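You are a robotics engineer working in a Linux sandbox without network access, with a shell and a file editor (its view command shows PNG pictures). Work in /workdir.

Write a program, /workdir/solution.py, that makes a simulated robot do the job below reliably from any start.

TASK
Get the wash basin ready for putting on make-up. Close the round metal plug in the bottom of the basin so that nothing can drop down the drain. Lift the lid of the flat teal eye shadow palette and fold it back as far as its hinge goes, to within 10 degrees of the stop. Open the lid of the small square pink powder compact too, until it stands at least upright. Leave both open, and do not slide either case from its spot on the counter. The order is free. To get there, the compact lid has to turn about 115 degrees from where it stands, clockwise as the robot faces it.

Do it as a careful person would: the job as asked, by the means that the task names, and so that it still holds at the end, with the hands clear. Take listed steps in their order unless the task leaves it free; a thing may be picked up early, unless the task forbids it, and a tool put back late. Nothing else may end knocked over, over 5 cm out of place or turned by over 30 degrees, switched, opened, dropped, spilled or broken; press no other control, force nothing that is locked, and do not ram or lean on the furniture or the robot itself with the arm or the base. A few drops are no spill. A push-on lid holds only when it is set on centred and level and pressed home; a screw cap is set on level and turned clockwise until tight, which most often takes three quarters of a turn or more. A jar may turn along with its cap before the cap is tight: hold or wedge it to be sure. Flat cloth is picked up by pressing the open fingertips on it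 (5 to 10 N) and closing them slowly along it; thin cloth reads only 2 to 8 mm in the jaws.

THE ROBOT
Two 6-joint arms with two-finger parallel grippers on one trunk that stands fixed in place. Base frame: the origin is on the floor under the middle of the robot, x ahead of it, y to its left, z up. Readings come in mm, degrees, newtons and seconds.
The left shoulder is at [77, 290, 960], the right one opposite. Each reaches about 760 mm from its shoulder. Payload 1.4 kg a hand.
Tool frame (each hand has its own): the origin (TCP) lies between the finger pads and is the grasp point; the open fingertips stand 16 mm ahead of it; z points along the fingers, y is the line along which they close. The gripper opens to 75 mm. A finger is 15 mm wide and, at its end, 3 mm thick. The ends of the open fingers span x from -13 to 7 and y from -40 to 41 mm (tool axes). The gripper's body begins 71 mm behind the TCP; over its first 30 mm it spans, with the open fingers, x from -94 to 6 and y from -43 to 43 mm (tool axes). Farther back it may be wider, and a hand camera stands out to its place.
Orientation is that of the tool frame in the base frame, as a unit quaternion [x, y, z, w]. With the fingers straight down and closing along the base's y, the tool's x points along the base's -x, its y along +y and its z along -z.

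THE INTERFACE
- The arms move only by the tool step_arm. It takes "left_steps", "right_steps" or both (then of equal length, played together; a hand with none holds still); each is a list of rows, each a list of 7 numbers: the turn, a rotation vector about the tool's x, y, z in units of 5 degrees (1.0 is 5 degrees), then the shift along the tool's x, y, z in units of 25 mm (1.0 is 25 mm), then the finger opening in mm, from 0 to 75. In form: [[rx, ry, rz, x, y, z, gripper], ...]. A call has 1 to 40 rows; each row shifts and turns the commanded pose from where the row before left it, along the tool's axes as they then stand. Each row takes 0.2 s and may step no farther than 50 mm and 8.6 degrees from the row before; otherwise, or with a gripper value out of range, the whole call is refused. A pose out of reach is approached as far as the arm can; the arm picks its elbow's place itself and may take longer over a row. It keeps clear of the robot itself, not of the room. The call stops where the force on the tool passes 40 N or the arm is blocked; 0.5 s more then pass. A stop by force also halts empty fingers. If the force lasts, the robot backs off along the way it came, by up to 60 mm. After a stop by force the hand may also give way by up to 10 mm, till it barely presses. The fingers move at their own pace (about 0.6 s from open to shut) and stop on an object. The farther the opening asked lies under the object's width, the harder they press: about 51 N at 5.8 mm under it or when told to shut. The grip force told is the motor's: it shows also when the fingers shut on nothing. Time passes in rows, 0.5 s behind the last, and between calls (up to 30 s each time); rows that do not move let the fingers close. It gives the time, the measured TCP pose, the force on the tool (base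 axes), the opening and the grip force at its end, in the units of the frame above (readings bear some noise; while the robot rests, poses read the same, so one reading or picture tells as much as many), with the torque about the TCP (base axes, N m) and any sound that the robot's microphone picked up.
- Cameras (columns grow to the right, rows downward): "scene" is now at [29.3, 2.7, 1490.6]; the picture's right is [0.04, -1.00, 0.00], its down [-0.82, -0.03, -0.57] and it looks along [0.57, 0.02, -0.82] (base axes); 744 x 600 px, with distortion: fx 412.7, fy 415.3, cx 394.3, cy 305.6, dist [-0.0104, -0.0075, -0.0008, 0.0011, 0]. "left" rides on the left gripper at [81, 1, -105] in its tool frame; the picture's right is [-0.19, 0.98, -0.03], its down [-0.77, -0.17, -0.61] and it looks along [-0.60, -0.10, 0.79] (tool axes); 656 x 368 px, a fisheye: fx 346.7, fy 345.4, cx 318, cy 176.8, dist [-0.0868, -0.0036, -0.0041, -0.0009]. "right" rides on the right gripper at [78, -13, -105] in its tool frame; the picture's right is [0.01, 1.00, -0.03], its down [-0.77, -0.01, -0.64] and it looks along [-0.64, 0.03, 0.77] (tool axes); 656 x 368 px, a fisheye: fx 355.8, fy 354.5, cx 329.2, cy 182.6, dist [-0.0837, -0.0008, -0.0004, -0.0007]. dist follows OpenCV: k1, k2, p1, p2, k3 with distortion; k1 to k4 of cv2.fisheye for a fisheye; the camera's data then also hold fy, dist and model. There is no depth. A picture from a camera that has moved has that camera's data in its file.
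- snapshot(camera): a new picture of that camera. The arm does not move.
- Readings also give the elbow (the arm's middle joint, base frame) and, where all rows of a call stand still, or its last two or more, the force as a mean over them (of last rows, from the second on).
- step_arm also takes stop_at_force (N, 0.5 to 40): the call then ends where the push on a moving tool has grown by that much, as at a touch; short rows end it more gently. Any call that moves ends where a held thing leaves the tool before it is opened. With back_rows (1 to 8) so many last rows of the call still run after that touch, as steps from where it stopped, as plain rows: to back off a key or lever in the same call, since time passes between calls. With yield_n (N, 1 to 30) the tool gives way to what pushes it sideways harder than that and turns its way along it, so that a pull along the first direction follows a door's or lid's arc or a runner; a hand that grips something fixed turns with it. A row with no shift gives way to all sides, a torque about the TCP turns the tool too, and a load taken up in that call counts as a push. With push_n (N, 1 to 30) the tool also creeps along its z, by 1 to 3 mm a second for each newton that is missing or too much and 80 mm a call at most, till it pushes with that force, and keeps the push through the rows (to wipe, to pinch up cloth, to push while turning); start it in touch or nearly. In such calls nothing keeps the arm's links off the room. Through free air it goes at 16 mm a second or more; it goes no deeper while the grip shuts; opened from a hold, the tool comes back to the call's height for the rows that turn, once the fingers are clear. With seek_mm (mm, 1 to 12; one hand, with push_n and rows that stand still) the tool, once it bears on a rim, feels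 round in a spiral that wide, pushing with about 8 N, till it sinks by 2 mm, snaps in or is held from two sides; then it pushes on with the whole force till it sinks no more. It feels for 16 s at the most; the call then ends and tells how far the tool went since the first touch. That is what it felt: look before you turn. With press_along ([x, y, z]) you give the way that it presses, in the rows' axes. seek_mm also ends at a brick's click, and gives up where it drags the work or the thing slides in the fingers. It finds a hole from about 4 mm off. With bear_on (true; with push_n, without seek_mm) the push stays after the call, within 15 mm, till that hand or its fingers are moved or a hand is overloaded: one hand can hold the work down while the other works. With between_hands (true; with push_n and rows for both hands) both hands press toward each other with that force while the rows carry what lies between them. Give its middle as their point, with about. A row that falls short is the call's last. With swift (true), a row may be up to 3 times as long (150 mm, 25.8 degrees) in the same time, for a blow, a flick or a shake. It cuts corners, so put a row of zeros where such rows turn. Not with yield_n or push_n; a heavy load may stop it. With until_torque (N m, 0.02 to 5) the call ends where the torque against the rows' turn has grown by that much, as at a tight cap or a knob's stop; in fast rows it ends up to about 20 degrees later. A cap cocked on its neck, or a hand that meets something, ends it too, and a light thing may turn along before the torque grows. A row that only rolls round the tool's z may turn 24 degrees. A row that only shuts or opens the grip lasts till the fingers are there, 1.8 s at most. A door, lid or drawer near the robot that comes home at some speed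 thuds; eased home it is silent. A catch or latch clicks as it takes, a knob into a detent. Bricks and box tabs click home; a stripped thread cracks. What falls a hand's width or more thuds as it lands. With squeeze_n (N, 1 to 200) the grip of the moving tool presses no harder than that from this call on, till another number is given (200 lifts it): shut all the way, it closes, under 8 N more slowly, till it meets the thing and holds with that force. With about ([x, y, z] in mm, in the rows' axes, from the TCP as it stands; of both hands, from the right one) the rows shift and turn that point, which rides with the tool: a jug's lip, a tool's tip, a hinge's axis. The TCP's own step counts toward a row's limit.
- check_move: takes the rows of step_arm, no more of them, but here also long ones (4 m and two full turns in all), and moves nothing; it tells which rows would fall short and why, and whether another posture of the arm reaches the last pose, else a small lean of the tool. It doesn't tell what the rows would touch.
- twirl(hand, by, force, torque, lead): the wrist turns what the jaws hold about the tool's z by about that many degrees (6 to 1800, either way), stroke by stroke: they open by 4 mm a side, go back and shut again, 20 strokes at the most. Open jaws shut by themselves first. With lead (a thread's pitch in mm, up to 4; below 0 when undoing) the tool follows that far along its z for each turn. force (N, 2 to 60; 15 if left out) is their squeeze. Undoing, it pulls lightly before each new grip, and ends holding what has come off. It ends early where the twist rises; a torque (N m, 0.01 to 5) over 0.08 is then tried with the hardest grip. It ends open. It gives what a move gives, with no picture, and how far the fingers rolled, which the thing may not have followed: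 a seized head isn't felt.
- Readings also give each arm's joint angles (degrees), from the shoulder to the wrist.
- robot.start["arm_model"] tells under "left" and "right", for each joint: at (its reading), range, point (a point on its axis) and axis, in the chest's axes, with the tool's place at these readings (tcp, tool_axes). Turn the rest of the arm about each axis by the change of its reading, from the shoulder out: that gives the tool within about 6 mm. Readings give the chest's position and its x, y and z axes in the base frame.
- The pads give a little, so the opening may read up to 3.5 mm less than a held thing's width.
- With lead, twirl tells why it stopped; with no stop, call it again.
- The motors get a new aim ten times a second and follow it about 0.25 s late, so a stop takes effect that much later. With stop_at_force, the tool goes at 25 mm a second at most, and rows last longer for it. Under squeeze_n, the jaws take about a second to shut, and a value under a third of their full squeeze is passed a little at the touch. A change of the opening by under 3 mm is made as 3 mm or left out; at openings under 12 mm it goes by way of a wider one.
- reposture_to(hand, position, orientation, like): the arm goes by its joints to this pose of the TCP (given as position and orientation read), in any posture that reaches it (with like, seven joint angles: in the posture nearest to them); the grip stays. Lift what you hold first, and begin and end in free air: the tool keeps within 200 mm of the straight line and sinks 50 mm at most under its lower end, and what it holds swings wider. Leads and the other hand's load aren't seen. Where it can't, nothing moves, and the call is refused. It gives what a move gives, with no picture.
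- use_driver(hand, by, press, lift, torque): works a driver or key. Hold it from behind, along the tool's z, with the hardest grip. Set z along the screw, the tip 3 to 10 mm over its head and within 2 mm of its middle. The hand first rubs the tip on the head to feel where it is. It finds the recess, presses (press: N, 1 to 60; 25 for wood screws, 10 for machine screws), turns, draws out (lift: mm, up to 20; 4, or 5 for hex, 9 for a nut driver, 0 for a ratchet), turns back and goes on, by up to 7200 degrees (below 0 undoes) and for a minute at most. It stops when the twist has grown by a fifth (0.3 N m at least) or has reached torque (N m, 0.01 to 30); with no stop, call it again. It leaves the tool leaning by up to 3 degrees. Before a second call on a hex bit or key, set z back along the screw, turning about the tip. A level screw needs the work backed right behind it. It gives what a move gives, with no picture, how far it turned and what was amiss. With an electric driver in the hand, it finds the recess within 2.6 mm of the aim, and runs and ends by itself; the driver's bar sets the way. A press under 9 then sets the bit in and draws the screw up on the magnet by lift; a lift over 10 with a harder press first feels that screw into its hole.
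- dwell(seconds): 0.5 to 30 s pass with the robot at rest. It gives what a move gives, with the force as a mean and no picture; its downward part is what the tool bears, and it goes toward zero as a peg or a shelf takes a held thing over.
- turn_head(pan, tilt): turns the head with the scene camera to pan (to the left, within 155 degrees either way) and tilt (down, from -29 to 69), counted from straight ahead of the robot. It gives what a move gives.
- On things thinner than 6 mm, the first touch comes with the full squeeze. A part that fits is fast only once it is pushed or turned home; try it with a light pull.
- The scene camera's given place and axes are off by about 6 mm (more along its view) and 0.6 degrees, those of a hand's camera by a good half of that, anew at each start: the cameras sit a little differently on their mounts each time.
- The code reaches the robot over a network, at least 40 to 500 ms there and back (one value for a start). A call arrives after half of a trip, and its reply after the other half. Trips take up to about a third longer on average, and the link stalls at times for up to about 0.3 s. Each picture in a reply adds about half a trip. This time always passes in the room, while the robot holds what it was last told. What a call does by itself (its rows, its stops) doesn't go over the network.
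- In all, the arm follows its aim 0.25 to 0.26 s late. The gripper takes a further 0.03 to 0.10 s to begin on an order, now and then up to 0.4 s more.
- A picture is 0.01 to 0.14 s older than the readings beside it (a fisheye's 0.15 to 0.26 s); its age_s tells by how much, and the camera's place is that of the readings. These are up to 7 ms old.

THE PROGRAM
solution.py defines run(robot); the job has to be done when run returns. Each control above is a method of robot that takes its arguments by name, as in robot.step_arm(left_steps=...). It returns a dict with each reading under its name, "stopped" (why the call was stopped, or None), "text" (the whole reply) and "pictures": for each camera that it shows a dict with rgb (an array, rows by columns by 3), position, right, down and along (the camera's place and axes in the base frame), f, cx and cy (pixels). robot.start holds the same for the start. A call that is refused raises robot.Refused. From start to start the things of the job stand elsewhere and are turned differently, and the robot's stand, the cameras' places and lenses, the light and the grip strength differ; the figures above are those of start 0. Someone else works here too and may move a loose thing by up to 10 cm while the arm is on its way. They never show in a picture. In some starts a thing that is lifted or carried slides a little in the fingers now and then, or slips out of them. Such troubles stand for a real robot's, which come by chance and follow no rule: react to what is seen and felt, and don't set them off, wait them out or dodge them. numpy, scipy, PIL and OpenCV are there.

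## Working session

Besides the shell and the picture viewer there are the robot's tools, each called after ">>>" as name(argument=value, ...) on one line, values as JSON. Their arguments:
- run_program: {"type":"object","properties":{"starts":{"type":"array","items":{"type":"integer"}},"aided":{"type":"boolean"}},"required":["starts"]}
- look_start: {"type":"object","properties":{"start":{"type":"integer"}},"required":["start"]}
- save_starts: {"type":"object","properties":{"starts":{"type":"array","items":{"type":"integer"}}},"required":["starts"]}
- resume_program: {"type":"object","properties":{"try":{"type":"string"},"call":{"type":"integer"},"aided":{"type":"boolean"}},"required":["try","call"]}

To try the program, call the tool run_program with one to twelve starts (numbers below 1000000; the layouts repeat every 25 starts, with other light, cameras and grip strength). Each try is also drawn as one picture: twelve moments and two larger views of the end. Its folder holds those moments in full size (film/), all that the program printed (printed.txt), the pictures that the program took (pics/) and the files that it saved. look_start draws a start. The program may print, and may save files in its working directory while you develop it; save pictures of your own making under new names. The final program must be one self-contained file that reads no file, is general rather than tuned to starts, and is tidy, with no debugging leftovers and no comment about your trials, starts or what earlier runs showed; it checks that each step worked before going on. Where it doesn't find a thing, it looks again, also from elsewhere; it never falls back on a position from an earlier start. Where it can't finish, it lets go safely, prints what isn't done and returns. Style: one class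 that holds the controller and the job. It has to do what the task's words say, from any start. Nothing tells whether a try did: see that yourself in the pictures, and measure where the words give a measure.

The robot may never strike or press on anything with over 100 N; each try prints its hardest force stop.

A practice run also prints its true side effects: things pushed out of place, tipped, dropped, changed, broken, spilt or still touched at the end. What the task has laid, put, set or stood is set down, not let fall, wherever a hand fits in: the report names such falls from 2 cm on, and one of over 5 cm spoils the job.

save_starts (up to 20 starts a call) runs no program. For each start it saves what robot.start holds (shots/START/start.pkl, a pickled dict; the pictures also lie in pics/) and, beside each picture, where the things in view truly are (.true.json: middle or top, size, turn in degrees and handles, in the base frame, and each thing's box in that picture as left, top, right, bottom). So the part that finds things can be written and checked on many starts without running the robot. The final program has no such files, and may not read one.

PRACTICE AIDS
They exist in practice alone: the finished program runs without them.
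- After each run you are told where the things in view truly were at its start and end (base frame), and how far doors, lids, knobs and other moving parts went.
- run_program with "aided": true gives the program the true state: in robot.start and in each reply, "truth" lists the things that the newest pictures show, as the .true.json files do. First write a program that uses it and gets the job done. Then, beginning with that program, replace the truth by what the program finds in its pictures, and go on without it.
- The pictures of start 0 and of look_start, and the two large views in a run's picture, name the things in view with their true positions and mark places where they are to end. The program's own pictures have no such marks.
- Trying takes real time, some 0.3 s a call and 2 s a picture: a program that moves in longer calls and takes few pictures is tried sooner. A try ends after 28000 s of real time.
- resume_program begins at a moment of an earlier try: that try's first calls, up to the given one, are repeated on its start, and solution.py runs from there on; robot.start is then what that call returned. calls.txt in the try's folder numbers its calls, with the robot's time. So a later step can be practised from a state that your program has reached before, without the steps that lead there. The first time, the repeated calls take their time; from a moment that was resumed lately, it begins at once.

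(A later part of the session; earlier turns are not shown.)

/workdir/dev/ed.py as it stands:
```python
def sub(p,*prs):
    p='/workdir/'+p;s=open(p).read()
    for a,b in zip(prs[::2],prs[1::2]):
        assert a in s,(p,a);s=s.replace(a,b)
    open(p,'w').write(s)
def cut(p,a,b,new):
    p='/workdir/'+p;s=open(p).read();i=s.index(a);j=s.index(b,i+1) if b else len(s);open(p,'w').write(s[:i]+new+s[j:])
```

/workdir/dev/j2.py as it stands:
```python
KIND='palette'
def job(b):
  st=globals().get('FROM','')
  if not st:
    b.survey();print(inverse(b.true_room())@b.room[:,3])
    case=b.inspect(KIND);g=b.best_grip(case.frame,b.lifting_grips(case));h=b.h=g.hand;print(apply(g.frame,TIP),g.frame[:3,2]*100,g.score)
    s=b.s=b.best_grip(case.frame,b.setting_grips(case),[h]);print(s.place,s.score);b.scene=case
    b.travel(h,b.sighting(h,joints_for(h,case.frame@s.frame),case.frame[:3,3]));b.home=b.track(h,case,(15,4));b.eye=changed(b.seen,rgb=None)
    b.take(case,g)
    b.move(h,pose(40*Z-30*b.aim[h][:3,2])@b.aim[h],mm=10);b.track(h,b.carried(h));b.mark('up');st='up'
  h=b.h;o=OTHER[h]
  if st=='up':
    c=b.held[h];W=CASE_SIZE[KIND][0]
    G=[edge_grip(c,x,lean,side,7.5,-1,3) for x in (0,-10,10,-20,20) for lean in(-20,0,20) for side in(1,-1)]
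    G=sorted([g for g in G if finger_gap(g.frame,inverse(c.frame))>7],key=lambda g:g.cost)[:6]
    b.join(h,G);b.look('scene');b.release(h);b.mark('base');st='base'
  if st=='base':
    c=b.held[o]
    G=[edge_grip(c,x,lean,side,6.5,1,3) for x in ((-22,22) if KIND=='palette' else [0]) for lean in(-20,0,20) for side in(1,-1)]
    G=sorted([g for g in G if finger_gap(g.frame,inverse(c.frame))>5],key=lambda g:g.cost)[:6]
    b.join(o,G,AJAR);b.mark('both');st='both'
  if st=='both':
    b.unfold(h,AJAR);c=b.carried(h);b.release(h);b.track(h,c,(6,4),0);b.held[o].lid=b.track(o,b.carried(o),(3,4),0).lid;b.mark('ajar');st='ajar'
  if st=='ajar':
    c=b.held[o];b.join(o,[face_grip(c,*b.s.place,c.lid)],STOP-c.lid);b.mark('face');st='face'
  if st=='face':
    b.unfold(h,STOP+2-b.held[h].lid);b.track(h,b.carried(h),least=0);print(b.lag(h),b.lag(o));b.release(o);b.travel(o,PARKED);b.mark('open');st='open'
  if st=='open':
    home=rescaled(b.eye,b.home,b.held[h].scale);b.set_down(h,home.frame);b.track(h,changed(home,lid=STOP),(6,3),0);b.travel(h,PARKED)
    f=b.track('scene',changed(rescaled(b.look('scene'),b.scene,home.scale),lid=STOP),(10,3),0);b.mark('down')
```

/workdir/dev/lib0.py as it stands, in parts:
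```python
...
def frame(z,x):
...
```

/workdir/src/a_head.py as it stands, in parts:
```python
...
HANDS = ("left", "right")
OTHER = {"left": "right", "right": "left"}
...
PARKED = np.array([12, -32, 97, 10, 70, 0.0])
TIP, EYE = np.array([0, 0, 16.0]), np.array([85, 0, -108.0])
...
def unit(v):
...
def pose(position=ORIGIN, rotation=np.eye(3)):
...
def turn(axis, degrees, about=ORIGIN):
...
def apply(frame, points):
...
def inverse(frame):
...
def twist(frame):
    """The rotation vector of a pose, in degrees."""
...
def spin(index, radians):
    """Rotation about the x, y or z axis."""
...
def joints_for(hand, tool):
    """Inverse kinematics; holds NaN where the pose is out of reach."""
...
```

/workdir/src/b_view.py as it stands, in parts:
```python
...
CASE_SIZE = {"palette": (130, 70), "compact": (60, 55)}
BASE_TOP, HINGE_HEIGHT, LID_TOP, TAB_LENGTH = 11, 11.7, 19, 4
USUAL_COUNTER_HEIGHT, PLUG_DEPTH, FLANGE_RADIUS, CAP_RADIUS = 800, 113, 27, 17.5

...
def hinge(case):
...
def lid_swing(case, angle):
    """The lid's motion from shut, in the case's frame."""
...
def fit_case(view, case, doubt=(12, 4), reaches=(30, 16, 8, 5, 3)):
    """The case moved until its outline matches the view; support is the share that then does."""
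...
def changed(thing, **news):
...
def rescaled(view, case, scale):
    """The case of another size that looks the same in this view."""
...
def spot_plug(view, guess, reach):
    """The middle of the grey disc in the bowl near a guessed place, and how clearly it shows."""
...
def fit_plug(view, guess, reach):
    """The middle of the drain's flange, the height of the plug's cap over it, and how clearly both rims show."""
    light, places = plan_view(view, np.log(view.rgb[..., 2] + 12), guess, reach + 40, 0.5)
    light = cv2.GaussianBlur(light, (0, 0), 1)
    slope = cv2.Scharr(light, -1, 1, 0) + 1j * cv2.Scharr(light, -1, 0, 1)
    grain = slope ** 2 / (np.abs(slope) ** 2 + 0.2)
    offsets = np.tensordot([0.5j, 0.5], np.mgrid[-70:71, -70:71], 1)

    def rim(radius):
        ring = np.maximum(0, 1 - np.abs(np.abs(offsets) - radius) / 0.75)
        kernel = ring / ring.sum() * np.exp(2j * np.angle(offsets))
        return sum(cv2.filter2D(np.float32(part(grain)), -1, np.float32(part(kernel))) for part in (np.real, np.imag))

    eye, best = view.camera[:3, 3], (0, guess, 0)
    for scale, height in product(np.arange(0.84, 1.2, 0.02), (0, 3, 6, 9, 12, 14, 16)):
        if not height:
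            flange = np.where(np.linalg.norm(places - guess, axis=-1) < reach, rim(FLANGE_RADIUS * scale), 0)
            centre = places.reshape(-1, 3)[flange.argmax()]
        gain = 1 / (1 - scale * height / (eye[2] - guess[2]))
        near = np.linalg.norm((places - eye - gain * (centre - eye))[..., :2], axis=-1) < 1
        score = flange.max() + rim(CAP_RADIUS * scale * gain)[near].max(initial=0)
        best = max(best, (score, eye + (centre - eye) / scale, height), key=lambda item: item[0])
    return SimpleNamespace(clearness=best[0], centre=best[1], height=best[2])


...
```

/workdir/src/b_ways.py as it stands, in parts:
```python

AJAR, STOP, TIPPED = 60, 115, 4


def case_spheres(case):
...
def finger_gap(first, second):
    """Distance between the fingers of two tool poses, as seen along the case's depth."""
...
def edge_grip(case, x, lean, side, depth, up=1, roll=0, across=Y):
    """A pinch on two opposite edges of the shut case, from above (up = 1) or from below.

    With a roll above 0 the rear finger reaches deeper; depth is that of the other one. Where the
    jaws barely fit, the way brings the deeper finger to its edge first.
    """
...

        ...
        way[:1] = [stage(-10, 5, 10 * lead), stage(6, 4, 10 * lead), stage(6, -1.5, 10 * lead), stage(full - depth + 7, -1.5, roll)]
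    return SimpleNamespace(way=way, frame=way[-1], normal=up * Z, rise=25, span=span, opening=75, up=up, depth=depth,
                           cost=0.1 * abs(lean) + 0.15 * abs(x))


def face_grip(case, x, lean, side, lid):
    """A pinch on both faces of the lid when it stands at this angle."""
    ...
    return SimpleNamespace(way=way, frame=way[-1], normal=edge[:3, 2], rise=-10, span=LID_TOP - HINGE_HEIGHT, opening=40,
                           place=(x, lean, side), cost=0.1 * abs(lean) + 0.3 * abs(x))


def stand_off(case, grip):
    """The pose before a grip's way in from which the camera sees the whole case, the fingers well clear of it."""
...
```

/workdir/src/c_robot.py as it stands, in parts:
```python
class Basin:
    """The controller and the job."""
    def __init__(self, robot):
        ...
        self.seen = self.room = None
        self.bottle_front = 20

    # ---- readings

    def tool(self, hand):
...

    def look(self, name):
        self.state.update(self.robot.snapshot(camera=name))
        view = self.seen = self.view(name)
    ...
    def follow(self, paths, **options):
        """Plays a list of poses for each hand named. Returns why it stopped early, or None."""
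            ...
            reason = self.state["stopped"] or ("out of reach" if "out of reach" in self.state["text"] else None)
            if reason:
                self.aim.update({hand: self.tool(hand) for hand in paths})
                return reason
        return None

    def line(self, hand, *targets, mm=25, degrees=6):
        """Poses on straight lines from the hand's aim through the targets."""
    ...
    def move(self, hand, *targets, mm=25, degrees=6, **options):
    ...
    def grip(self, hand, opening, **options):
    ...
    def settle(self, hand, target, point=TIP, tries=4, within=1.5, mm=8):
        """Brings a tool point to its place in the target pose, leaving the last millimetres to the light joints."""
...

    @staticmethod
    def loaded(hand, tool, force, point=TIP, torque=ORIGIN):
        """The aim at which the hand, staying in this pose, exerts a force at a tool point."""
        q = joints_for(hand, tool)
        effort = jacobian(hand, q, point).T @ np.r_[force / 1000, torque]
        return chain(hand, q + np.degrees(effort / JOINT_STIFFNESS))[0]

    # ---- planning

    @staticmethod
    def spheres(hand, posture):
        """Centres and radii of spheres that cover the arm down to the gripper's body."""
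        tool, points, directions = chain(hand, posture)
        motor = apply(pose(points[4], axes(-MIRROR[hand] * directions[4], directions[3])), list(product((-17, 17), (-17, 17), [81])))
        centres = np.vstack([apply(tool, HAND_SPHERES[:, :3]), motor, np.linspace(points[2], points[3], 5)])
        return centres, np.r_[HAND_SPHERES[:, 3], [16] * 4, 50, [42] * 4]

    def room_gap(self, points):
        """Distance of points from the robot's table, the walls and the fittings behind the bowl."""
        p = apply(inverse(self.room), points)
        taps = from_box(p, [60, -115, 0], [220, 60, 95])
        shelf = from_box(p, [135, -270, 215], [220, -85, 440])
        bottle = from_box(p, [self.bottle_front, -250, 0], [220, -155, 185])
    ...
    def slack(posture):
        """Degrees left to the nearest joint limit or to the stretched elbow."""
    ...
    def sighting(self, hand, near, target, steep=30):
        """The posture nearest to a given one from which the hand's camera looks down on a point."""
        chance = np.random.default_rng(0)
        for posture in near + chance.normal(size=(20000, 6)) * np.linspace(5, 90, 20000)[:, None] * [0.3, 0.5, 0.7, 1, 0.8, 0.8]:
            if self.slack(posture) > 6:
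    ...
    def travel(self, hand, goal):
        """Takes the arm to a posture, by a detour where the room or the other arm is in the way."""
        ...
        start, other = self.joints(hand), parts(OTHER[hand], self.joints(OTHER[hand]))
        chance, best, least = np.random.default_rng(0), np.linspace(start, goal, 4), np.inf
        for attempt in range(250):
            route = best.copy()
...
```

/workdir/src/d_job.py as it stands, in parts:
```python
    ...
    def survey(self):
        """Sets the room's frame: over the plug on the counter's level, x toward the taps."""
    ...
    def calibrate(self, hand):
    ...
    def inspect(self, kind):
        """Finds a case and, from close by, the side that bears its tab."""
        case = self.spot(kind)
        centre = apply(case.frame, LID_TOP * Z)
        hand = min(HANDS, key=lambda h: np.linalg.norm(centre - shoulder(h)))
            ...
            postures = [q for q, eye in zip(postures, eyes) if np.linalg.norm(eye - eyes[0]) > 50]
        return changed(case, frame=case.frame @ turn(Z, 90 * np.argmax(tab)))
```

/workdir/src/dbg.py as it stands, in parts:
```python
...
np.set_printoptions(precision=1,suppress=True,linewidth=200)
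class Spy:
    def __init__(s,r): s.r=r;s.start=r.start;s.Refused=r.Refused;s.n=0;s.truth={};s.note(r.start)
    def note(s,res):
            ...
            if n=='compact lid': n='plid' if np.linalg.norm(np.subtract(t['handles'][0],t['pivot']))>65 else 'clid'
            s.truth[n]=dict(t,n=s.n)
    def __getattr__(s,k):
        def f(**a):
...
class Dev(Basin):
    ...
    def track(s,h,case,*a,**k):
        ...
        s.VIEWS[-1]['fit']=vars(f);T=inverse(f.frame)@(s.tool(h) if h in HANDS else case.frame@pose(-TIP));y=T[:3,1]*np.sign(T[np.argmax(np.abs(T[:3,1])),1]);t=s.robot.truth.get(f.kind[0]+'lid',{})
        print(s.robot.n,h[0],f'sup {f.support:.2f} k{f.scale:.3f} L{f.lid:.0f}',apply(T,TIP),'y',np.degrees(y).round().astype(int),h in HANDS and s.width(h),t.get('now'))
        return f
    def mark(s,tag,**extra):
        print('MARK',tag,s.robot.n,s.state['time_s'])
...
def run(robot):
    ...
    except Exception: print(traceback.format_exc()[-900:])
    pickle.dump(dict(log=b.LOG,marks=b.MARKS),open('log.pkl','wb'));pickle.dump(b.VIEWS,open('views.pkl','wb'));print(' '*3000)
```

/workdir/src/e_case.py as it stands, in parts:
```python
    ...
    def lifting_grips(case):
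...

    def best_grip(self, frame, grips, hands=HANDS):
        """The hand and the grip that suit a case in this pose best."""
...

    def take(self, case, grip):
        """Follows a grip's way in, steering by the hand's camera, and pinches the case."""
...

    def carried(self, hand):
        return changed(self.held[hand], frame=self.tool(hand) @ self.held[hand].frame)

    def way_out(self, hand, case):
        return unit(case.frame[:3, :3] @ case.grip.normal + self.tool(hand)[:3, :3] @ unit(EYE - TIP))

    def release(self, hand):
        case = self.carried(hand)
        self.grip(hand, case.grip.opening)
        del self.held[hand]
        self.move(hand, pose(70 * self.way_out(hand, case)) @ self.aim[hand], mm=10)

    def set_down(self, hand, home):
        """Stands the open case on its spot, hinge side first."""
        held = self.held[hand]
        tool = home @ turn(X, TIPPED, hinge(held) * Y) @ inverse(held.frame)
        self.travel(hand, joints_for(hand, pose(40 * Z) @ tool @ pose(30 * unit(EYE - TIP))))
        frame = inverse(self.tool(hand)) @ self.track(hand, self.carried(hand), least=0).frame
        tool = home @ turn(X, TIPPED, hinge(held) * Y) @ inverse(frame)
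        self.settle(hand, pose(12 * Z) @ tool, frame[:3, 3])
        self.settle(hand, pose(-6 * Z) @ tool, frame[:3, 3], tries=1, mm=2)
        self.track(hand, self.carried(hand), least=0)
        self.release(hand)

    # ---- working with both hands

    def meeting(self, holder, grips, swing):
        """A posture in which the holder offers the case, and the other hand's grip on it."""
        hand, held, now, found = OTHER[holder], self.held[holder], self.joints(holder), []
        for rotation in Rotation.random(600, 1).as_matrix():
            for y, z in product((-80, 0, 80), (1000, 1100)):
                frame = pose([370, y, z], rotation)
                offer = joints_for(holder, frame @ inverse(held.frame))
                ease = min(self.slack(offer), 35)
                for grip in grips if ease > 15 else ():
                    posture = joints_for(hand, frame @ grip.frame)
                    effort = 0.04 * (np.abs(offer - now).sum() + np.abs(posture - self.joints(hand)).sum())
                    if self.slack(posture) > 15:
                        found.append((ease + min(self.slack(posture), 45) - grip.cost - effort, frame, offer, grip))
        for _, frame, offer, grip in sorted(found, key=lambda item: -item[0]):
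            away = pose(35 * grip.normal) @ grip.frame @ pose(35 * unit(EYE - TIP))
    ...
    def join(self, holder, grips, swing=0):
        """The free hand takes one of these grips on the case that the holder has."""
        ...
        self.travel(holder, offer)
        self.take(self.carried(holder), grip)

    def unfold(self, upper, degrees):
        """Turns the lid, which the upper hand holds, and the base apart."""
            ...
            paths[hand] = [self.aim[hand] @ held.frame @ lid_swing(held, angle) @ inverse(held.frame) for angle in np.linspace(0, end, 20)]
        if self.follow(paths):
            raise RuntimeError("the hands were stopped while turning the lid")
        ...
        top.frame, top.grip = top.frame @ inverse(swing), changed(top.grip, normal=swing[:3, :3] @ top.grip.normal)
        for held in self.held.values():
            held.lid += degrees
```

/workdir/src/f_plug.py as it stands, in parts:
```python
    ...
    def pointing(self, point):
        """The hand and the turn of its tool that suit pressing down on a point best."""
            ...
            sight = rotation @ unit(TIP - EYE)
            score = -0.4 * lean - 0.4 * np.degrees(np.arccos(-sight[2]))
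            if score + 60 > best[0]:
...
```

View /workdir/dev/t.png

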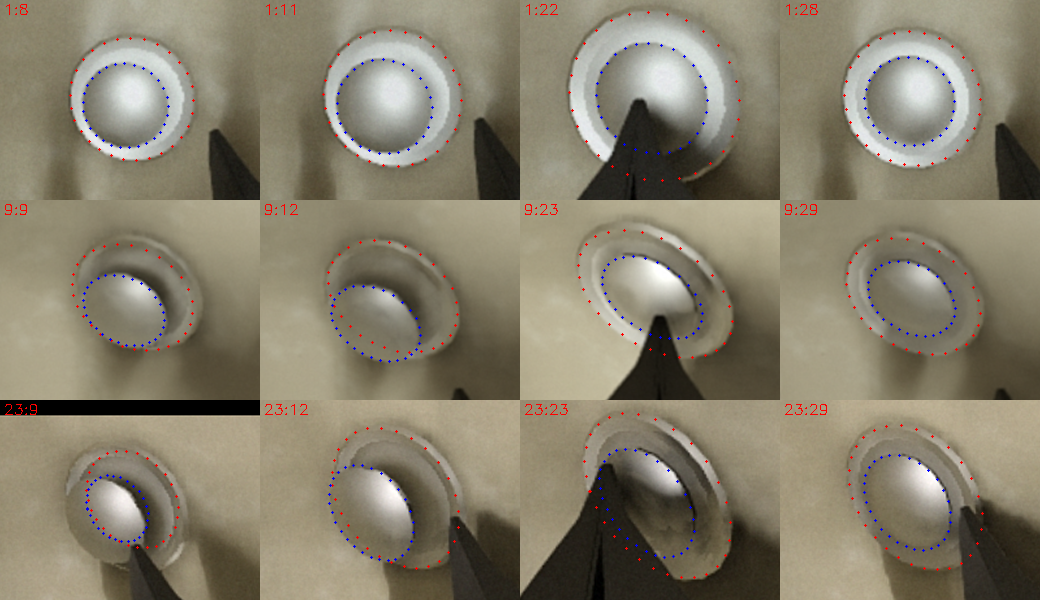

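```bash
cd /workdir; python - <<'E'
exec(open('dev/ed.py').read())
sub('src/b_view.py','113, 27, 17.5','113, 28, 17.7','np.arange(0.84, 1.2, 0.02)','np.arange(0.88, 1.13, 0.02)')
sub('src/f_plug.py','0.4 * np.degrees(np.arccos(-sight[2]))','0.4 * abs(np.degrees(np.arccos(-sight[2])) - 32)')
E
cat >> src/f_plug.py <<'E'

    def close_plug(self):
        """Presses the plug down with shut fingertips until the hand's camera sees it level with its flange."""
        centre = self.room[:3, 3] - PLUG_DEPTH * Z
        hand, rotation = self.pointing(centre)

        def over(height, back=0):
            return pose(centre + height * Z, rotation) @ pose(back * unit(EYE - TIP) - TIP)

        self.travel(OTHER[hand], PARKED)
        self.travel(hand, joints_for(hand, over(80, 70)))
        self.calibrate(hand)
        self.settle(hand, over(35, 80), tries=2, mm=15)
        centre, clearness = spot_plug(self.look(hand), centre, 60)
        for presses in range(4):
            self.settle(hand, over(25, 45), tries=2, mm=15)
            self.grip(hand, 75)
            plug = fit_plug(self.look(hand), centre, 30)
            if plug.clearness < 0.7:
                raise RuntimeError(f"the {hand} camera doesn't make out the plug")
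            centre = plug.centre
            if presses and plug.height < 5:
                self.move(hand, pose(70 * Z) @ self.aim[hand])
                return self.travel(hand, PARKED)
            self.grip(hand, 0)
            self.settle(hand, over(32), tries=3)
            for height in range(20, -21, -8):
                self.settle(hand, over(height), tries=1, mm=4)
                if height < 0 and apply(self.tool(hand), TIP)[2] > centre[2] + height + 9:
                    break
            self.move(hand, pose(35 * Z) @ self.tool(hand), mm=12)
        raise RuntimeError("the plug doesn't stay down")
E
cat > dev/j5.py <<'E'
_fp=fit_plug
def fit_plug(*a):
    f=_fp(*a);print('plug',f.centre,f.height,round(f.clearness,2));return f
def job(b):
    b.survey();b.close_plug()
E
sed -i "s/^KIND='palette'/KIND='compact'/; s/b.survey();print(inverse(b.true_room())@b.room\[:,3\])/b.survey();b.close_plug()/" dev/j2.py; head -3 dev/j5.py >> dev/j2.py; src/mk j2
```

```text
(no output)
```

>>> run_program(starts=[8], aided=true)

```text
start 8: the program ran to its end; ended at 81 s after 42 calls; force stops 0; side effects: none; picture: runs/062_start8/film.png
truly, at the start (base frame, mm): basin stopper middle [593.0, -1.0, 706.0], slid to 14.0 (shut 0.0, open 14.0); compact lid middle [683.0, 240.0, 819.0], turned to -0.0 degrees (shut 0.0, open 115.0); compact lid middle [432.0, -170.0, 819.0], turned to -0.0 degrees (shut 0.0, open 115.0); powder compact middle [432.0, -170.0, 809.0], turned -41.0 degrees; soap pump middle [557.0, -199.0, 977.0], slid to -0.0 (shut 0.0, open 12.0); soap bottle middle [553.0, -205.0, 880.0], turned -156.0 degrees; tip-out tray middle [460.0, 156.0, 670.0], turned to -0.0 degrees (shut 0.0, open 40.0); bath soap box middle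 [589.0, -280.0, 1060.0], turned -129.0 degrees; small rubber duck middle [623.0, -221.0, 1063.0], turned -159.0 degrees; eye shadow palette middle [682.0, 240.0, 810.0], turned 26.0 degrees; toothbrush middle [669.0, -212.0, 1135.0], turned -39.0 degrees
truly, at the end (base frame, mm): basin stopper middle [593.0, -1.0, 692.0], slid to -0.0 (shut 0.0, open 14.0); compact lid middle [683.0, 240.0, 819.0], turned to -0.0 degrees (shut 0.0, open 115.0); compact lid middle [432.0, -170.0, 819.0], turned to -0.0 degrees (shut 0.0, open 115.0); powder compact middle [432.0, -170.0, 809.0], turned -41.0 degrees; soap bottle middle [553.0, -205.0, 880.0], turned -156.0 degrees; soap pump middle [557.0, -199.0, 977.0], slid to -0.0 (shut 0.0, open 12.0); small rubber duck middle [623.0, -221.0, 1063.0], turned -159.0 degrees; bath soap box middle [589.0, -280.0, 1060.0], turned -129.0 degrees; cold basin tap middle [661.0, -162.0, 852.0], turned to 0.0 degrees (shut 0.0, open 120.0); toothbrush middle [669.0, -212.0, 1135.0], turned -39.0 degrees; drain lift rod middle [709.0, -129.0, 895.0], slid to 20.0 (shut 0.0, open 20.0); sprayer trigger middle [337.0, -446.0, 690.0], turned to -0.0 degrees (shut 0.0, open 9.0); bidet sprayer middle [370.0, -460.0, 670.0], turned 141.0 degrees; hot basin tap middle [730.0, -76.0, 852.0], turned to 0.0 degrees (shut 0.0, open 120.0); toilet roll middle [420.0, -273.0, 538.0], turned 141.0 degrees; flush lever middle [215.0, -468.0, 690.0], turned to -0.0 degrees (shut 0.0, open 32.0)
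truly, parts that move: basin stopper slides from 0 (shut) to 14 (open) mm: 14 at the start, -0 to 14 on the way, -0 at the end; compact lid turns from 0 (shut) to 115 (open) degrees: -0 at the start, -0 to -0 on the way, -0 at the end; compact lid turns from 0 (shut) to 115 (open) degrees: -0 at the start, -0 to -0 on the way, -0 at the end; soap pump slides from 0 (shut) to 12 (open) mm: -0 at the start, -0 to -0 on the way, -0 at the end; tip-out tray turns from 0 (shut) to 40 (open) degrees: -0 at the start, -0 to -0 on the way, -0 at the end; bathroom light switch turns from 0 (shut) to 50 (open) degrees: 50 at the start, 50 to 50 on the way, 50 at the end; fan switch turns from 0 (shut) to 50 (open) degrees: -0 at the start, -0 to -0 on the way, -0 at the end; hot basin tap turns from 0 (shut) to 120 (open) degrees: 0 at the start, 0 to 0 on the way, 0 at the end
```

```bash
cd /workdir; dev/last
```

```text
plug [591.4   6.1 704.9] 14 1.32
plug [593.9   8.1 704.9] 0 1.39
32 r sup 0.88 k1.047 L0 [-17.8  34.9  98.7] y [ 48  28 -15] 74.9 -0.0
35 r sup 0.82 k1.047 L0 [-45.6  28.5  97.1] y [ 19  52 -17] 74.9 -0.0
38 r sup 0.72 k1.047 L0 [-27.2  60.4 147.6] y [ 36  41 -17] 74.9 -0.0
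41 r sup 0.90 k1.047 L0 [-33.2  49.3  82.9] y [ 35  39 -23] 74.9 -0.0
[0.  2.1 6.4] [-64.3   0.  -76.6] 21.0
(0, -40, 1) 21.0
42 TEXT left hand out of reach, approached as far as the arm can: row 13 (row 13: the arm would meet the other arm; short by 7.0 mm and 1.0 degrees)
Traceback (most recent call last):
  File "solution.py", line 1041, in run
    try: job(b)
         ~~~^^^
  File "solution.py", line 1051, in job
    b.travel(h,b.sighting(h,joints_for(h,case.frame@s.frame),case.frame[:3,3]));b.home=b.track(h,case,(15,4));b.eye=changed(b.seen,rgb=None)
    ~~~~~~~~^^^^^^^^^^^^^^^^^^^^^^^^^^^^^^^^^^^^^^^^^^^^^^^^^^^^^^^^^^^^^^^^^^^
  File "solution.py", line 742, in travel
    raise RuntimeError(f"the {hand} arm was stopped on its way: {reason}")
RuntimeError: the left arm was stopped on its way: out of reach
runs/062_start8 42 81.1 s step_arm
```

```bash
cd /workdir; python - <<'E'
exec(open('dev/ed.py').read())
sub('src/b_ways.py','''AJAR, STOP, TIPPED = 60, 115, 4
''','''AJAR, STOP, TIPPED = 60, 115, 4
OPEN_ENOUGH = {"palette": 109, "compact": 96}
''',
'''    return SimpleNamespace(way=way, frame=way[-1], normal=up * Z, rise=25, span=span, opening=75, up=up, depth=depth,
                           cost=0.1 * abs(lean) + 0.15 * abs(x))
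''','''    part = lid_swing(case, case.lid * (up > 0))
    return SimpleNamespace(way=part @ way, frame=part @ way[-1], normal=up * part[:3, 2], rise=25, span=span, opening=75,
                           cost=0.1 * abs(lean) + 0.15 * abs(x))
''',
'''                           place=(x, lean, side), cost=0.1 * abs(lean) + 0.3 * abs(x))
''','''                           place=(x, lean, side), stance=lid, cost=0.1 * abs(lean) + 0.3 * abs(x))


def lid_push(case, x, lean, side, stance):
    """The way of shut fingertips that push the lid to its stop from inside."""
    grip = face_grip(case, x, lean, side, stance)
    touch = np.array([x, CASE_SIZE[case.kind][1] * case.scale / 2 - 10, HINGE_HEIGHT * case.scale - 3])
    angles = (case.lid - 18, (case.lid + STOP) / 2, STOP + TIPPED)
    way = [pose(apply(lid_swing(case, angle), touch), grip.frame[:3, :3]) @ pose(-TIP) for angle in angles]
    return changed(grip, way=[way[0] @ pose(30 * unit(EYE - TIP))] + way, frame=way[-1], opening=0,
                   cost=grip.cost + 0.2 * abs(case.lid - 25 - stance))
''')
sub('src/c_robot.py','''        chance, best, least = np.random.default_rng(0), np.linspace(start, goal, 4), np.inf
''','''        if np.abs(goal - start).max() < 2:
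            return
        chance, best, least = self.chance, np.linspace(start, goal, 4), np.inf
''','''        chance = np.random.default_rng(0)
        for posture in near + chance.normal''','''        for posture in near + self.chance.normal''',
'''        self.bottle_front = 20
''','''        self.bottle_front = 20
        self.homes = {}
        self.chance = np.random.default_rng(0)
''')
sub('src/d_job.py','''        case = self.spot(kind)
        centre''','''        case = self.spot(kind)
        centre''','''        return changed(case, frame=case.frame @ turn(Z, 90 * np.argmax(tab)))
''','''        return changed(case, frame=case.frame @ turn(Z, 90 * np.argmax(tab)))

    def read_lid(self, hand, case):
        """The case with its lid at the angle that a new picture from the hand shows."""
        fits = [self.track(hand, case, (5, 3), least=0)]
        if fits[0].support < 0.8:
            fits += [fit_case(self.seen, changed(case, lid=lid), (5, 3)) for lid in range(0, STOP, 14)]
        return min(fits, key=lambda fit: fit.miss + 0.05 * (fit is not fits[0]))

    def from_above(self, case):
        """The case where the head's camera sees it on the counter, with the arms out of the way."""
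        for hand in HANDS:
            self.travel(hand, PARKED)
        return self.track("scene", case, (12, 12, 0.01, 0.01, 0.01, 6), least=0.5)
''')
cut('src/e_case.py','''    @staticmethod
    def setting_grips''','    def best_grip','''    @staticmethod
    def lid_places(case):
        end = CASE_SIZE[case.kind][0] * case.scale / 2 - 12
        return product((0,) if case.kind == "compact" else (0, -end / 2, end / 2, -end, end), range(-70, 71, 5), (1, -1))

    def setting_grips(self, case):
        stances = {STOP + TIPPED: 0, 103: 6 if case.kind == "compact" else 25, 88: 27, 75: 30, 62: 35}
        grips = [face_grip(case, *place, stance) for place in self.lid_places(case) for stance in stances]
        return [changed(grip, cost=grip.cost + stances[grip.stance]) for grip in grips]

    def pushing_ways(self, case):
        return [lid_push(case, *place, case.lid - less) for place in self.lid_places(case) for less in (0, 12, 25, 40, 55)]

    @staticmethod
    def passing_grips(held, up):
        """Pinches on the lid (up = 1) or on the base of a held case that keep clear of the holder's fingers."""
        places = (0, -10, 10, -20, 20) if up < 0 else (-22, 22) if held.kind == "palette" else (0,)
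        grips = [edge_grip(held, x, lean, side, 7 - up / 2, up, roll=3) for x, lean, side in product(places, (-20, 0, 20), (1, -1))]
        grips = [changed(grip, cost=grip.cost + 3 * max(0, 7 - finger_gap(grip.frame, inverse(held.frame)))) for grip in grips]
        return sorted(grips, key=lambda grip: grip.cost)[:6]

''')
cut('src/e_case.py','    def take(','    def carried','''    def approach(self, case, grip):
        """Follows a grip's way in, steering by the hand's camera. Returns the case as last seen."""
        hand = grip.hand
        self.opening[hand] = 75.0
        start = stand_off(case, grip)
        self.travel(hand, joints_for(hand, case.frame @ start))
        self.calibrate(hand)
        case = self.track(hand, case, (15, 4))
        self.opening[hand] = grip.opening
        self.exits[hand] = unit(case.frame[:3, :3] @ (grip.normal + grip.frame[:3, :3] @ unit(EYE - TIP)))
        self.settle(hand, case.frame @ (0.35 * start + 0.65 * grip.way[0]), tries=1, mm=15)
        for tool in grip.way:
            case = self.track(hand, case)
            self.settle(hand, case.frame @ tool, tries=3, mm=4)
        return self.track(hand, case)

    def take(self, case, grip):
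        hand, case = grip.hand, self.approach(case, grip)
        expected = grip.span * case.scale
        width = self.grip(hand, max(0, expected - 9), squeeze_n=20) + 0.4
        if abs(width - expected) > 4.5:
            raise RuntimeError(f"the {hand} hand has missed the {case.kind}")
        if not self.held and not case.lid:
            case = rescaled(self.seen, case, width / grip.span)
        width = self.grip(hand, 0, squeeze_n=200)
        self.held[hand] = changed(case, frame=inverse(self.tool(hand)) @ case.frame, grip=grip, width=width)
        self.review(hand)

    def review(self, hand):
        """Looks how the case lies in the hand and how far it is open."""
        case = self.read_lid(hand, self.carried(hand)) if self.held[hand].lid else self.track(hand, self.carried(hand), least=0)
        self.held[hand] = changed(case, frame=inverse(self.tool(hand)) @ case.frame)
        return self.held[hand]

''')
cut('src/e_case.py','    def way_out','    # ---- working with both','''    def release(self, hand):
        """Lets go of what the hand holds, if anything, and draws the fingers away from the work."""
        self.grip(hand, self.held.pop(hand).grip.opening if hand in self.held else 75)
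        self.withdraw(hand)

    def withdraw(self, hand):
        if hand in self.exits:
            self.move(hand, self.aim[hand] @ pose(70 * unit(self.exits.pop(hand))), mm=10)

    def lift(self, hand, height=40):
        self.settle(hand, pose(height / 3 * Z) @ self.tool(hand), tries=1, mm=4)
        self.move(hand, pose(height * Z) @ self.aim[hand] @ pose(-20 * Z), mm=10)

    def set_down(self, hand, home, stance):
        """Stands the case on a spot, its lid at this angle to the counter, and lets go."""
        def over(height):
            held = self.held[hand]
            return pose(height * Z) @ home @ lid_swing(held, stance - held.lid) @ inverse(held.frame)

        hover = 14 + 1.1 * max(0, self.held[hand].lid - stance)
        self.travel(hand, joints_for(hand, over(hover + 28) @ pose(30 * unit(EYE - TIP))))
        held = self.review(hand)
        pivot = apply(held.frame, hinge(held))
        self.settle(hand, over(hover), pivot)
        for height in (-3, -9, -15):
            self.settle(hand, over(height), pivot, tries=1, mm=2)
            if apply(self.tool(hand), pivot)[2] > apply(over(height), pivot)[2] + 3.5:
                break
        case = changed(held, frame=self.tool(hand) @ held.frame @ lid_swing(held, held.lid - stance), lid=min(stance, STOP))
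        self.release(hand)
        return self.read_lid(hand, case).lid

''')
sub('src/e_case.py','''        self.exits[hand] = unit(case.frame[:3, :3] @ (grip.normal + grip.frame[:3, :3] @ unit(EYE - TIP)))
''','''        self.exits[hand] = grip.normal @ grip.frame[:3, :3] + unit(EYE - TIP)
''','Rotation.random(600, 1)','Rotation.random(600, self.chance)',
'''                    if self.slack(posture) > 15:
                        found.append((ease + min(self.slack(posture), 45) - grip.cost - effort, frame, offer, grip))
''','''                    if self.slack(posture) > 15:
                        found.append((ease + min(self.slack(posture), 45) - grip.cost - effort - overturned, frame, offer, grip))
''','''            for y, z in product((-80''','''            overturned = 50 * bool(held.lid) * max(0, 0.1 - (rotation @ spin(0, -np.radians(swing / 2)))[2, 2])
            for y, z in product((-80''',
'''        self.take(self.carried(holder), grip)
''','''        self.review(holder)
        self.take(self.carried(holder), grip)
''')
cut('src/e_case.py','        if self.follow(paths):',None,'''        for held in self.held.values():
            held.lid += degrees
        self.held[upper].frame = self.held[upper].frame @ lid_swing(self.held[upper], -degrees)
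        if self.follow(paths):
            raise RuntimeError("the hands were stopped while turning the lid")

    def open_in_hands(self, setting):
        """One hand holds the base of the lifted case while the other turns the lid, and ends up carrying the case by it."""
        upper, lower = setting.hand, OTHER[setting.hand]
        for _ in range(8):
            if not self.held:
                raise RuntimeError("the case has slipped from the fingers")
            try:
                if upper in self.held and hasattr(self.held[upper].grip, "stance"):
                    self.release(lower)
                    return self.travel(lower, PARKED)
                if lower not in self.held:
                    self.release(lower)
                    self.join(upper, self.passing_grips(self.review(upper), -1))
                self.release(upper)
                held = self.review(lower)
                if held.lid < 35:
                    self.join(lower, self.passing_grips(held, 1), AJAR - held.lid)
                    self.unfold(upper, AJAR - held.lid)
                else:
                    self.join(lower, [face_grip(held, *setting.place, held.lid)], STOP - held.lid)
                    self.unfold(upper, STOP + 2 - self.held[upper].lid)
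            except RuntimeError as trouble:
                print(f"Trying again, as {trouble}.")
        raise RuntimeError("the hands don't get the lid open")
''')
sub('src/c_robot.py','''        self.homes = {}
''','''        self.homes = {}
        self.exits = {}
''','''            if reason:
                self.aim.update({hand: self.tool(hand) for hand in paths})
                return reason
''','''            if reason:
                self.aim.update({hand: self.tool(hand) for hand in paths})
            self.check_holds()
            if reason:
                return reason
''','''    def look(self, name):
''','''    def check_holds(self):
        lost = [self.held.pop(hand) for hand, held in list(self.held.items()) if self.width(hand) < 0.6 * held.width]
        if lost:
            raise RuntimeError(f"the {lost[0].kind} has slipped from a hand")

    def look(self, name):
''')
sub('src/f_plug.py','''                self.move(hand, pose(70 * Z) @ self.aim[hand])
                return self.travel(hand, PARKED)
''','''                return
''','''        self.travel(OTHER[hand], PARKED)
''','','''        self.calibrate(hand)
''','''        self.calibrate(hand)
        self.exits[hand] = rotation[2]
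''')
E
cat > src/g_run.py <<'E'

    # ---- the job

    def pick_up(self, kind):
        """Lifts a shut case. Returns the grip for setting it down again and its spot as that hand read it."""
        case = self.inspect(kind)
        lifting = self.best_grip(case.frame, self.lifting_grips(case))
        hand = lifting.hand
        setting = self.best_grip(case.frame, self.setting_grips(case), [hand])
        self.travel(OTHER[hand], PARKED)
        self.travel(hand, self.sighting(hand, joints_for(hand, case.frame @ setting.frame), case.frame[:3, 3]))
        sighted, view = self.track(hand, case, (15, 4)), self.seen
        self.take(case, lifting)
        self.homes[kind] = case
        self.other = rescaled(view, sighted, self.held[hand].scale).frame
        spot = self.carried(hand).frame
        self.lift(hand)
        return setting, spot

    def straighten(self, kind, lid):
        """Sets the open case anew until it stands on its spot. Returns it as the head's camera sees it."""
        home = self.homes[kind]
        for _ in range(3):
            case = changed(self.from_above(changed(home, lid=lid)), lid=lid)
            error = inverse(case.frame) @ home.frame
            if np.linalg.norm(error[:2, 3]) < 8 and abs(twist(error)[2]) < 10:
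                break
            grip = self.best_grip(case.frame, [face_grip(case, *place, lid) for place in self.lid_places(case)])
            self.take(case, grip)
            spot = self.carried(grip.hand).frame @ error
            self.lift(grip.hand, 20 + STOP - lid)
            lid = self.set_down(grip.hand, spot, lid + TIPPED / 2)
        return case

    def open_case(self, kind):
        setting, spot = self.pick_up(kind)
        self.open_in_hands(setting)
        lid = self.set_down(setting.hand, spot @ pose(2 * Y), setting.stance)
        case = self.straighten(kind, lid)
        for _ in range(3):
            if case.lid > OPEN_ENOUGH[kind]:
                return
            push = self.best_grip(case.frame, self.pushing_ways(case))
            pushed = self.approach(case, push)
            self.withdraw(push.hand)
            lid = self.read_lid(push.hand, changed(pushed, lid=STOP)).lid
            case = changed(self.from_above(changed(case, lid=lid)), lid=lid)
        raise RuntimeError("its lid isn't far enough back")

    def clear_hands(self):
        for hand in HANDS:
            self.release(hand)
            self.travel(hand, PARKED)

    def work(self):
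        self.survey()
        steps = {"closing the plug": self.close_plug, "opening the compact": lambda: self.open_case("compact"),
                 "opening the palette": lambda: self.open_case("palette")}
        for name, step in steps.items():
            try:
                step()
            except RuntimeError as trouble:
                print(f"Not done: {name}, as {trouble}.")
            self.clear_hands()
E
cat > dev/j6.py <<'E'
def job(b):
    b.work()
E
python - <<'E'
exec(open('/workdir/dev/ed.py').read())
sub('src/dbg.py','''    def mark(s''','''    def take(s,case,grip):
        T=grip.frame;print('TAKE',case.kind,grip.hand,apply(T,TIP),T[:3,2]*100,'score',round(getattr(grip,'score',0)))
        Basin.take(s,case,grip)
    def set_down(s,h,home,stance):
        s.mark('down%d'%s.robot.n,args=(h,home,stance));k=s.held[h].kind
        r=Basin.set_down(s,h,home,stance);t=s.robot.truth[k[0]+'lid'];t0=s.robot.first[k[0]+'lid']
        e=np.subtract(t['pivot'],t0['pivot'])
        print('DOWN',k,stance,'lid %.0f true'%r,t['now'],'off',e,'sighting would',e+s.other[:3,3]-home[:3,3],'yaw %.1f'%np.degrees(np.cross(t0['axis'],t['axis'])[2]));return r
    def open_in_hands(s,setting):
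        s.mark('up%d'%s.robot.n,args=(setting,));print('SETTING',setting.place,setting.stance,round(setting.score));return Basin.open_in_hands(s,setting)
    def open_case(s,kind):
        s.mark(kind);return Basin.open_case(s,kind)
    def mark(s''','s.truth={};','s.truth={};s.first={};','''            s.truth[n]=dict(t,n=s.n)
''','''            s.truth[n]=dict(t,n=s.n);s.first.setdefault(n,t)
''',"h in HANDS and s.width(h),t.get('now'))","h in HANDS and s.width(h),t.get('now'),file=s.F)","    LOG=[];","    F=open('track.txt','w');LOG=[];","print(' '*3000)","b.F.close();print(' '*3000)")
s=open('/workdir/src/dbg.py').read().replace("class Spy:","_print=print\ndef print(*a,file=None):\n    _print(*a,file=Dev.F) if not Dev.F.closed else _print(*a)\nclass Spy:");open('/workdir/src/dbg.py','w').write(s)
E
cat > dev/tr <<'E'
#!/bin/sh
# tr RUN [all]: the dev log of each start of a run
cd /workdir; for D in $(ls -d runs/$1*); do echo "== $D $(tail -1 $D/calls.txt)"; if [ -n "$2" ]; then cat $D/track.txt; else grep -v ' sup \|^MARK\|^TAKE' $D/track.txt; fi | cut -c1-200; done
E
chmod +x dev/tr; src/mk j6
```

```text
(no output)
```

>>> run_program(starts=[8], aided=true)

```text
start 8: the program ran to its end; ended at 707 s after 392 calls; force stops 1, the hardest at 40 N; side effects: palette was pushed out of place; palette was dropped, not set down; picture: runs/063_start8/film.png
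truly, at the start (base frame, mm): basin stopper middle [593.0, -1.0, 706.0], slid to 14.0 (shut 0.0, open 14.0); compact lid middle [683.0, 240.0, 819.0], turned to -0.0 degrees (shut 0.0, open 115.0); compact lid middle [432.0, -170.0, 819.0], turned to -0.0 degrees (shut 0.0, open 115.0); powder compact middle [432.0, -170.0, 809.0], turned -41.0 degrees; soap pump middle [557.0, -199.0, 977.0], slid to -0.0 (shut 0.0, open 12.0); soap bottle middle [553.0, -205.0, 880.0], turned -156.0 degrees; tip-out tray middle [460.0, 156.0, 670.0], turned to -0.0 degrees (shut 0.0, open 40.0); bath soap box middle [589.0, -280.0, 1060.0], turned -129.0 degrees; small rubber duck middle [623.0, -221.0, 1063.0], turned -159.0 degrees; eye shadow palette middle [682.0, 240.0, 810.0], turned 26.0 degrees; toothbrush middle [669.0, -212.0, 1135.0], turned -39.0 degrees
truly, at the end (base frame, mm): basin stopper middle [593.0, -1.0, 692.0], slid to -0.0 (shut 0.0, open 14.0); compact lid middle [579.0, 22.0, 709.0], turned to 3.4 degrees (shut 0.0, open 115.0); compact lid middle [454.0, -139.0, 840.0], turned to 115.0 degrees (shut 0.0, open 115.0); toothbrush middle [669.0, -212.0, 1135.0], turned -39.0 degrees; bathroom light switch middle [588.0, 426.0, 1208.0], turned to 50.0 degrees (shut 0.0, open 50.0); bath soap box middle [589.0, -280.0, 1060.0], turned -129.0 degrees; fan switch middle [629.0, 393.0, 1199.0], turned to -0.0 degrees (shut 0.0, open 50.0); small rubber duck middle [623.0, -221.0, 1063.0], turned -159.0 degrees; soap pump middle [557.0, -199.0, 977.0], slid to -0.0 (shut 0.0, open 12.0)
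truly, parts that move: basin stopper slides from 0 (shut) to 14 (open) mm: 14 at the start, -0 to 14 on the way, -0 at the end; compact lid turns from 0 (shut) to 115 (open) degrees: -0 at the start, -0 to -0 on the way, -0 at the end; compact lid turns from 0 (shut) to 115 (open) degrees: -0 at the start, -0 to -0 on the way, -0 at the end; soap pump slides from 0 (shut) to 12 (open) mm: -0 at the start, -0 to -0 on the way, -0 at the end; tip-out tray turns from 0 (shut) to 40 (open) degrees: -0 at the start, -0 to -0 on the way, -0 at the end; bathroom light switch turns from 0 (shut) to 50 (open) degrees: 50 at the start, 50 to 50 on the way, 50 at the end; fan switch turns from 0 (shut) to 50 (open) degrees: -0 at the start, -0 to -0 on the way, -0 at the end; hot basin tap turns from 0 (shut) to 120 (open) degrees: 0 at the start, 0 to 0 on the way, 0 at the end
```

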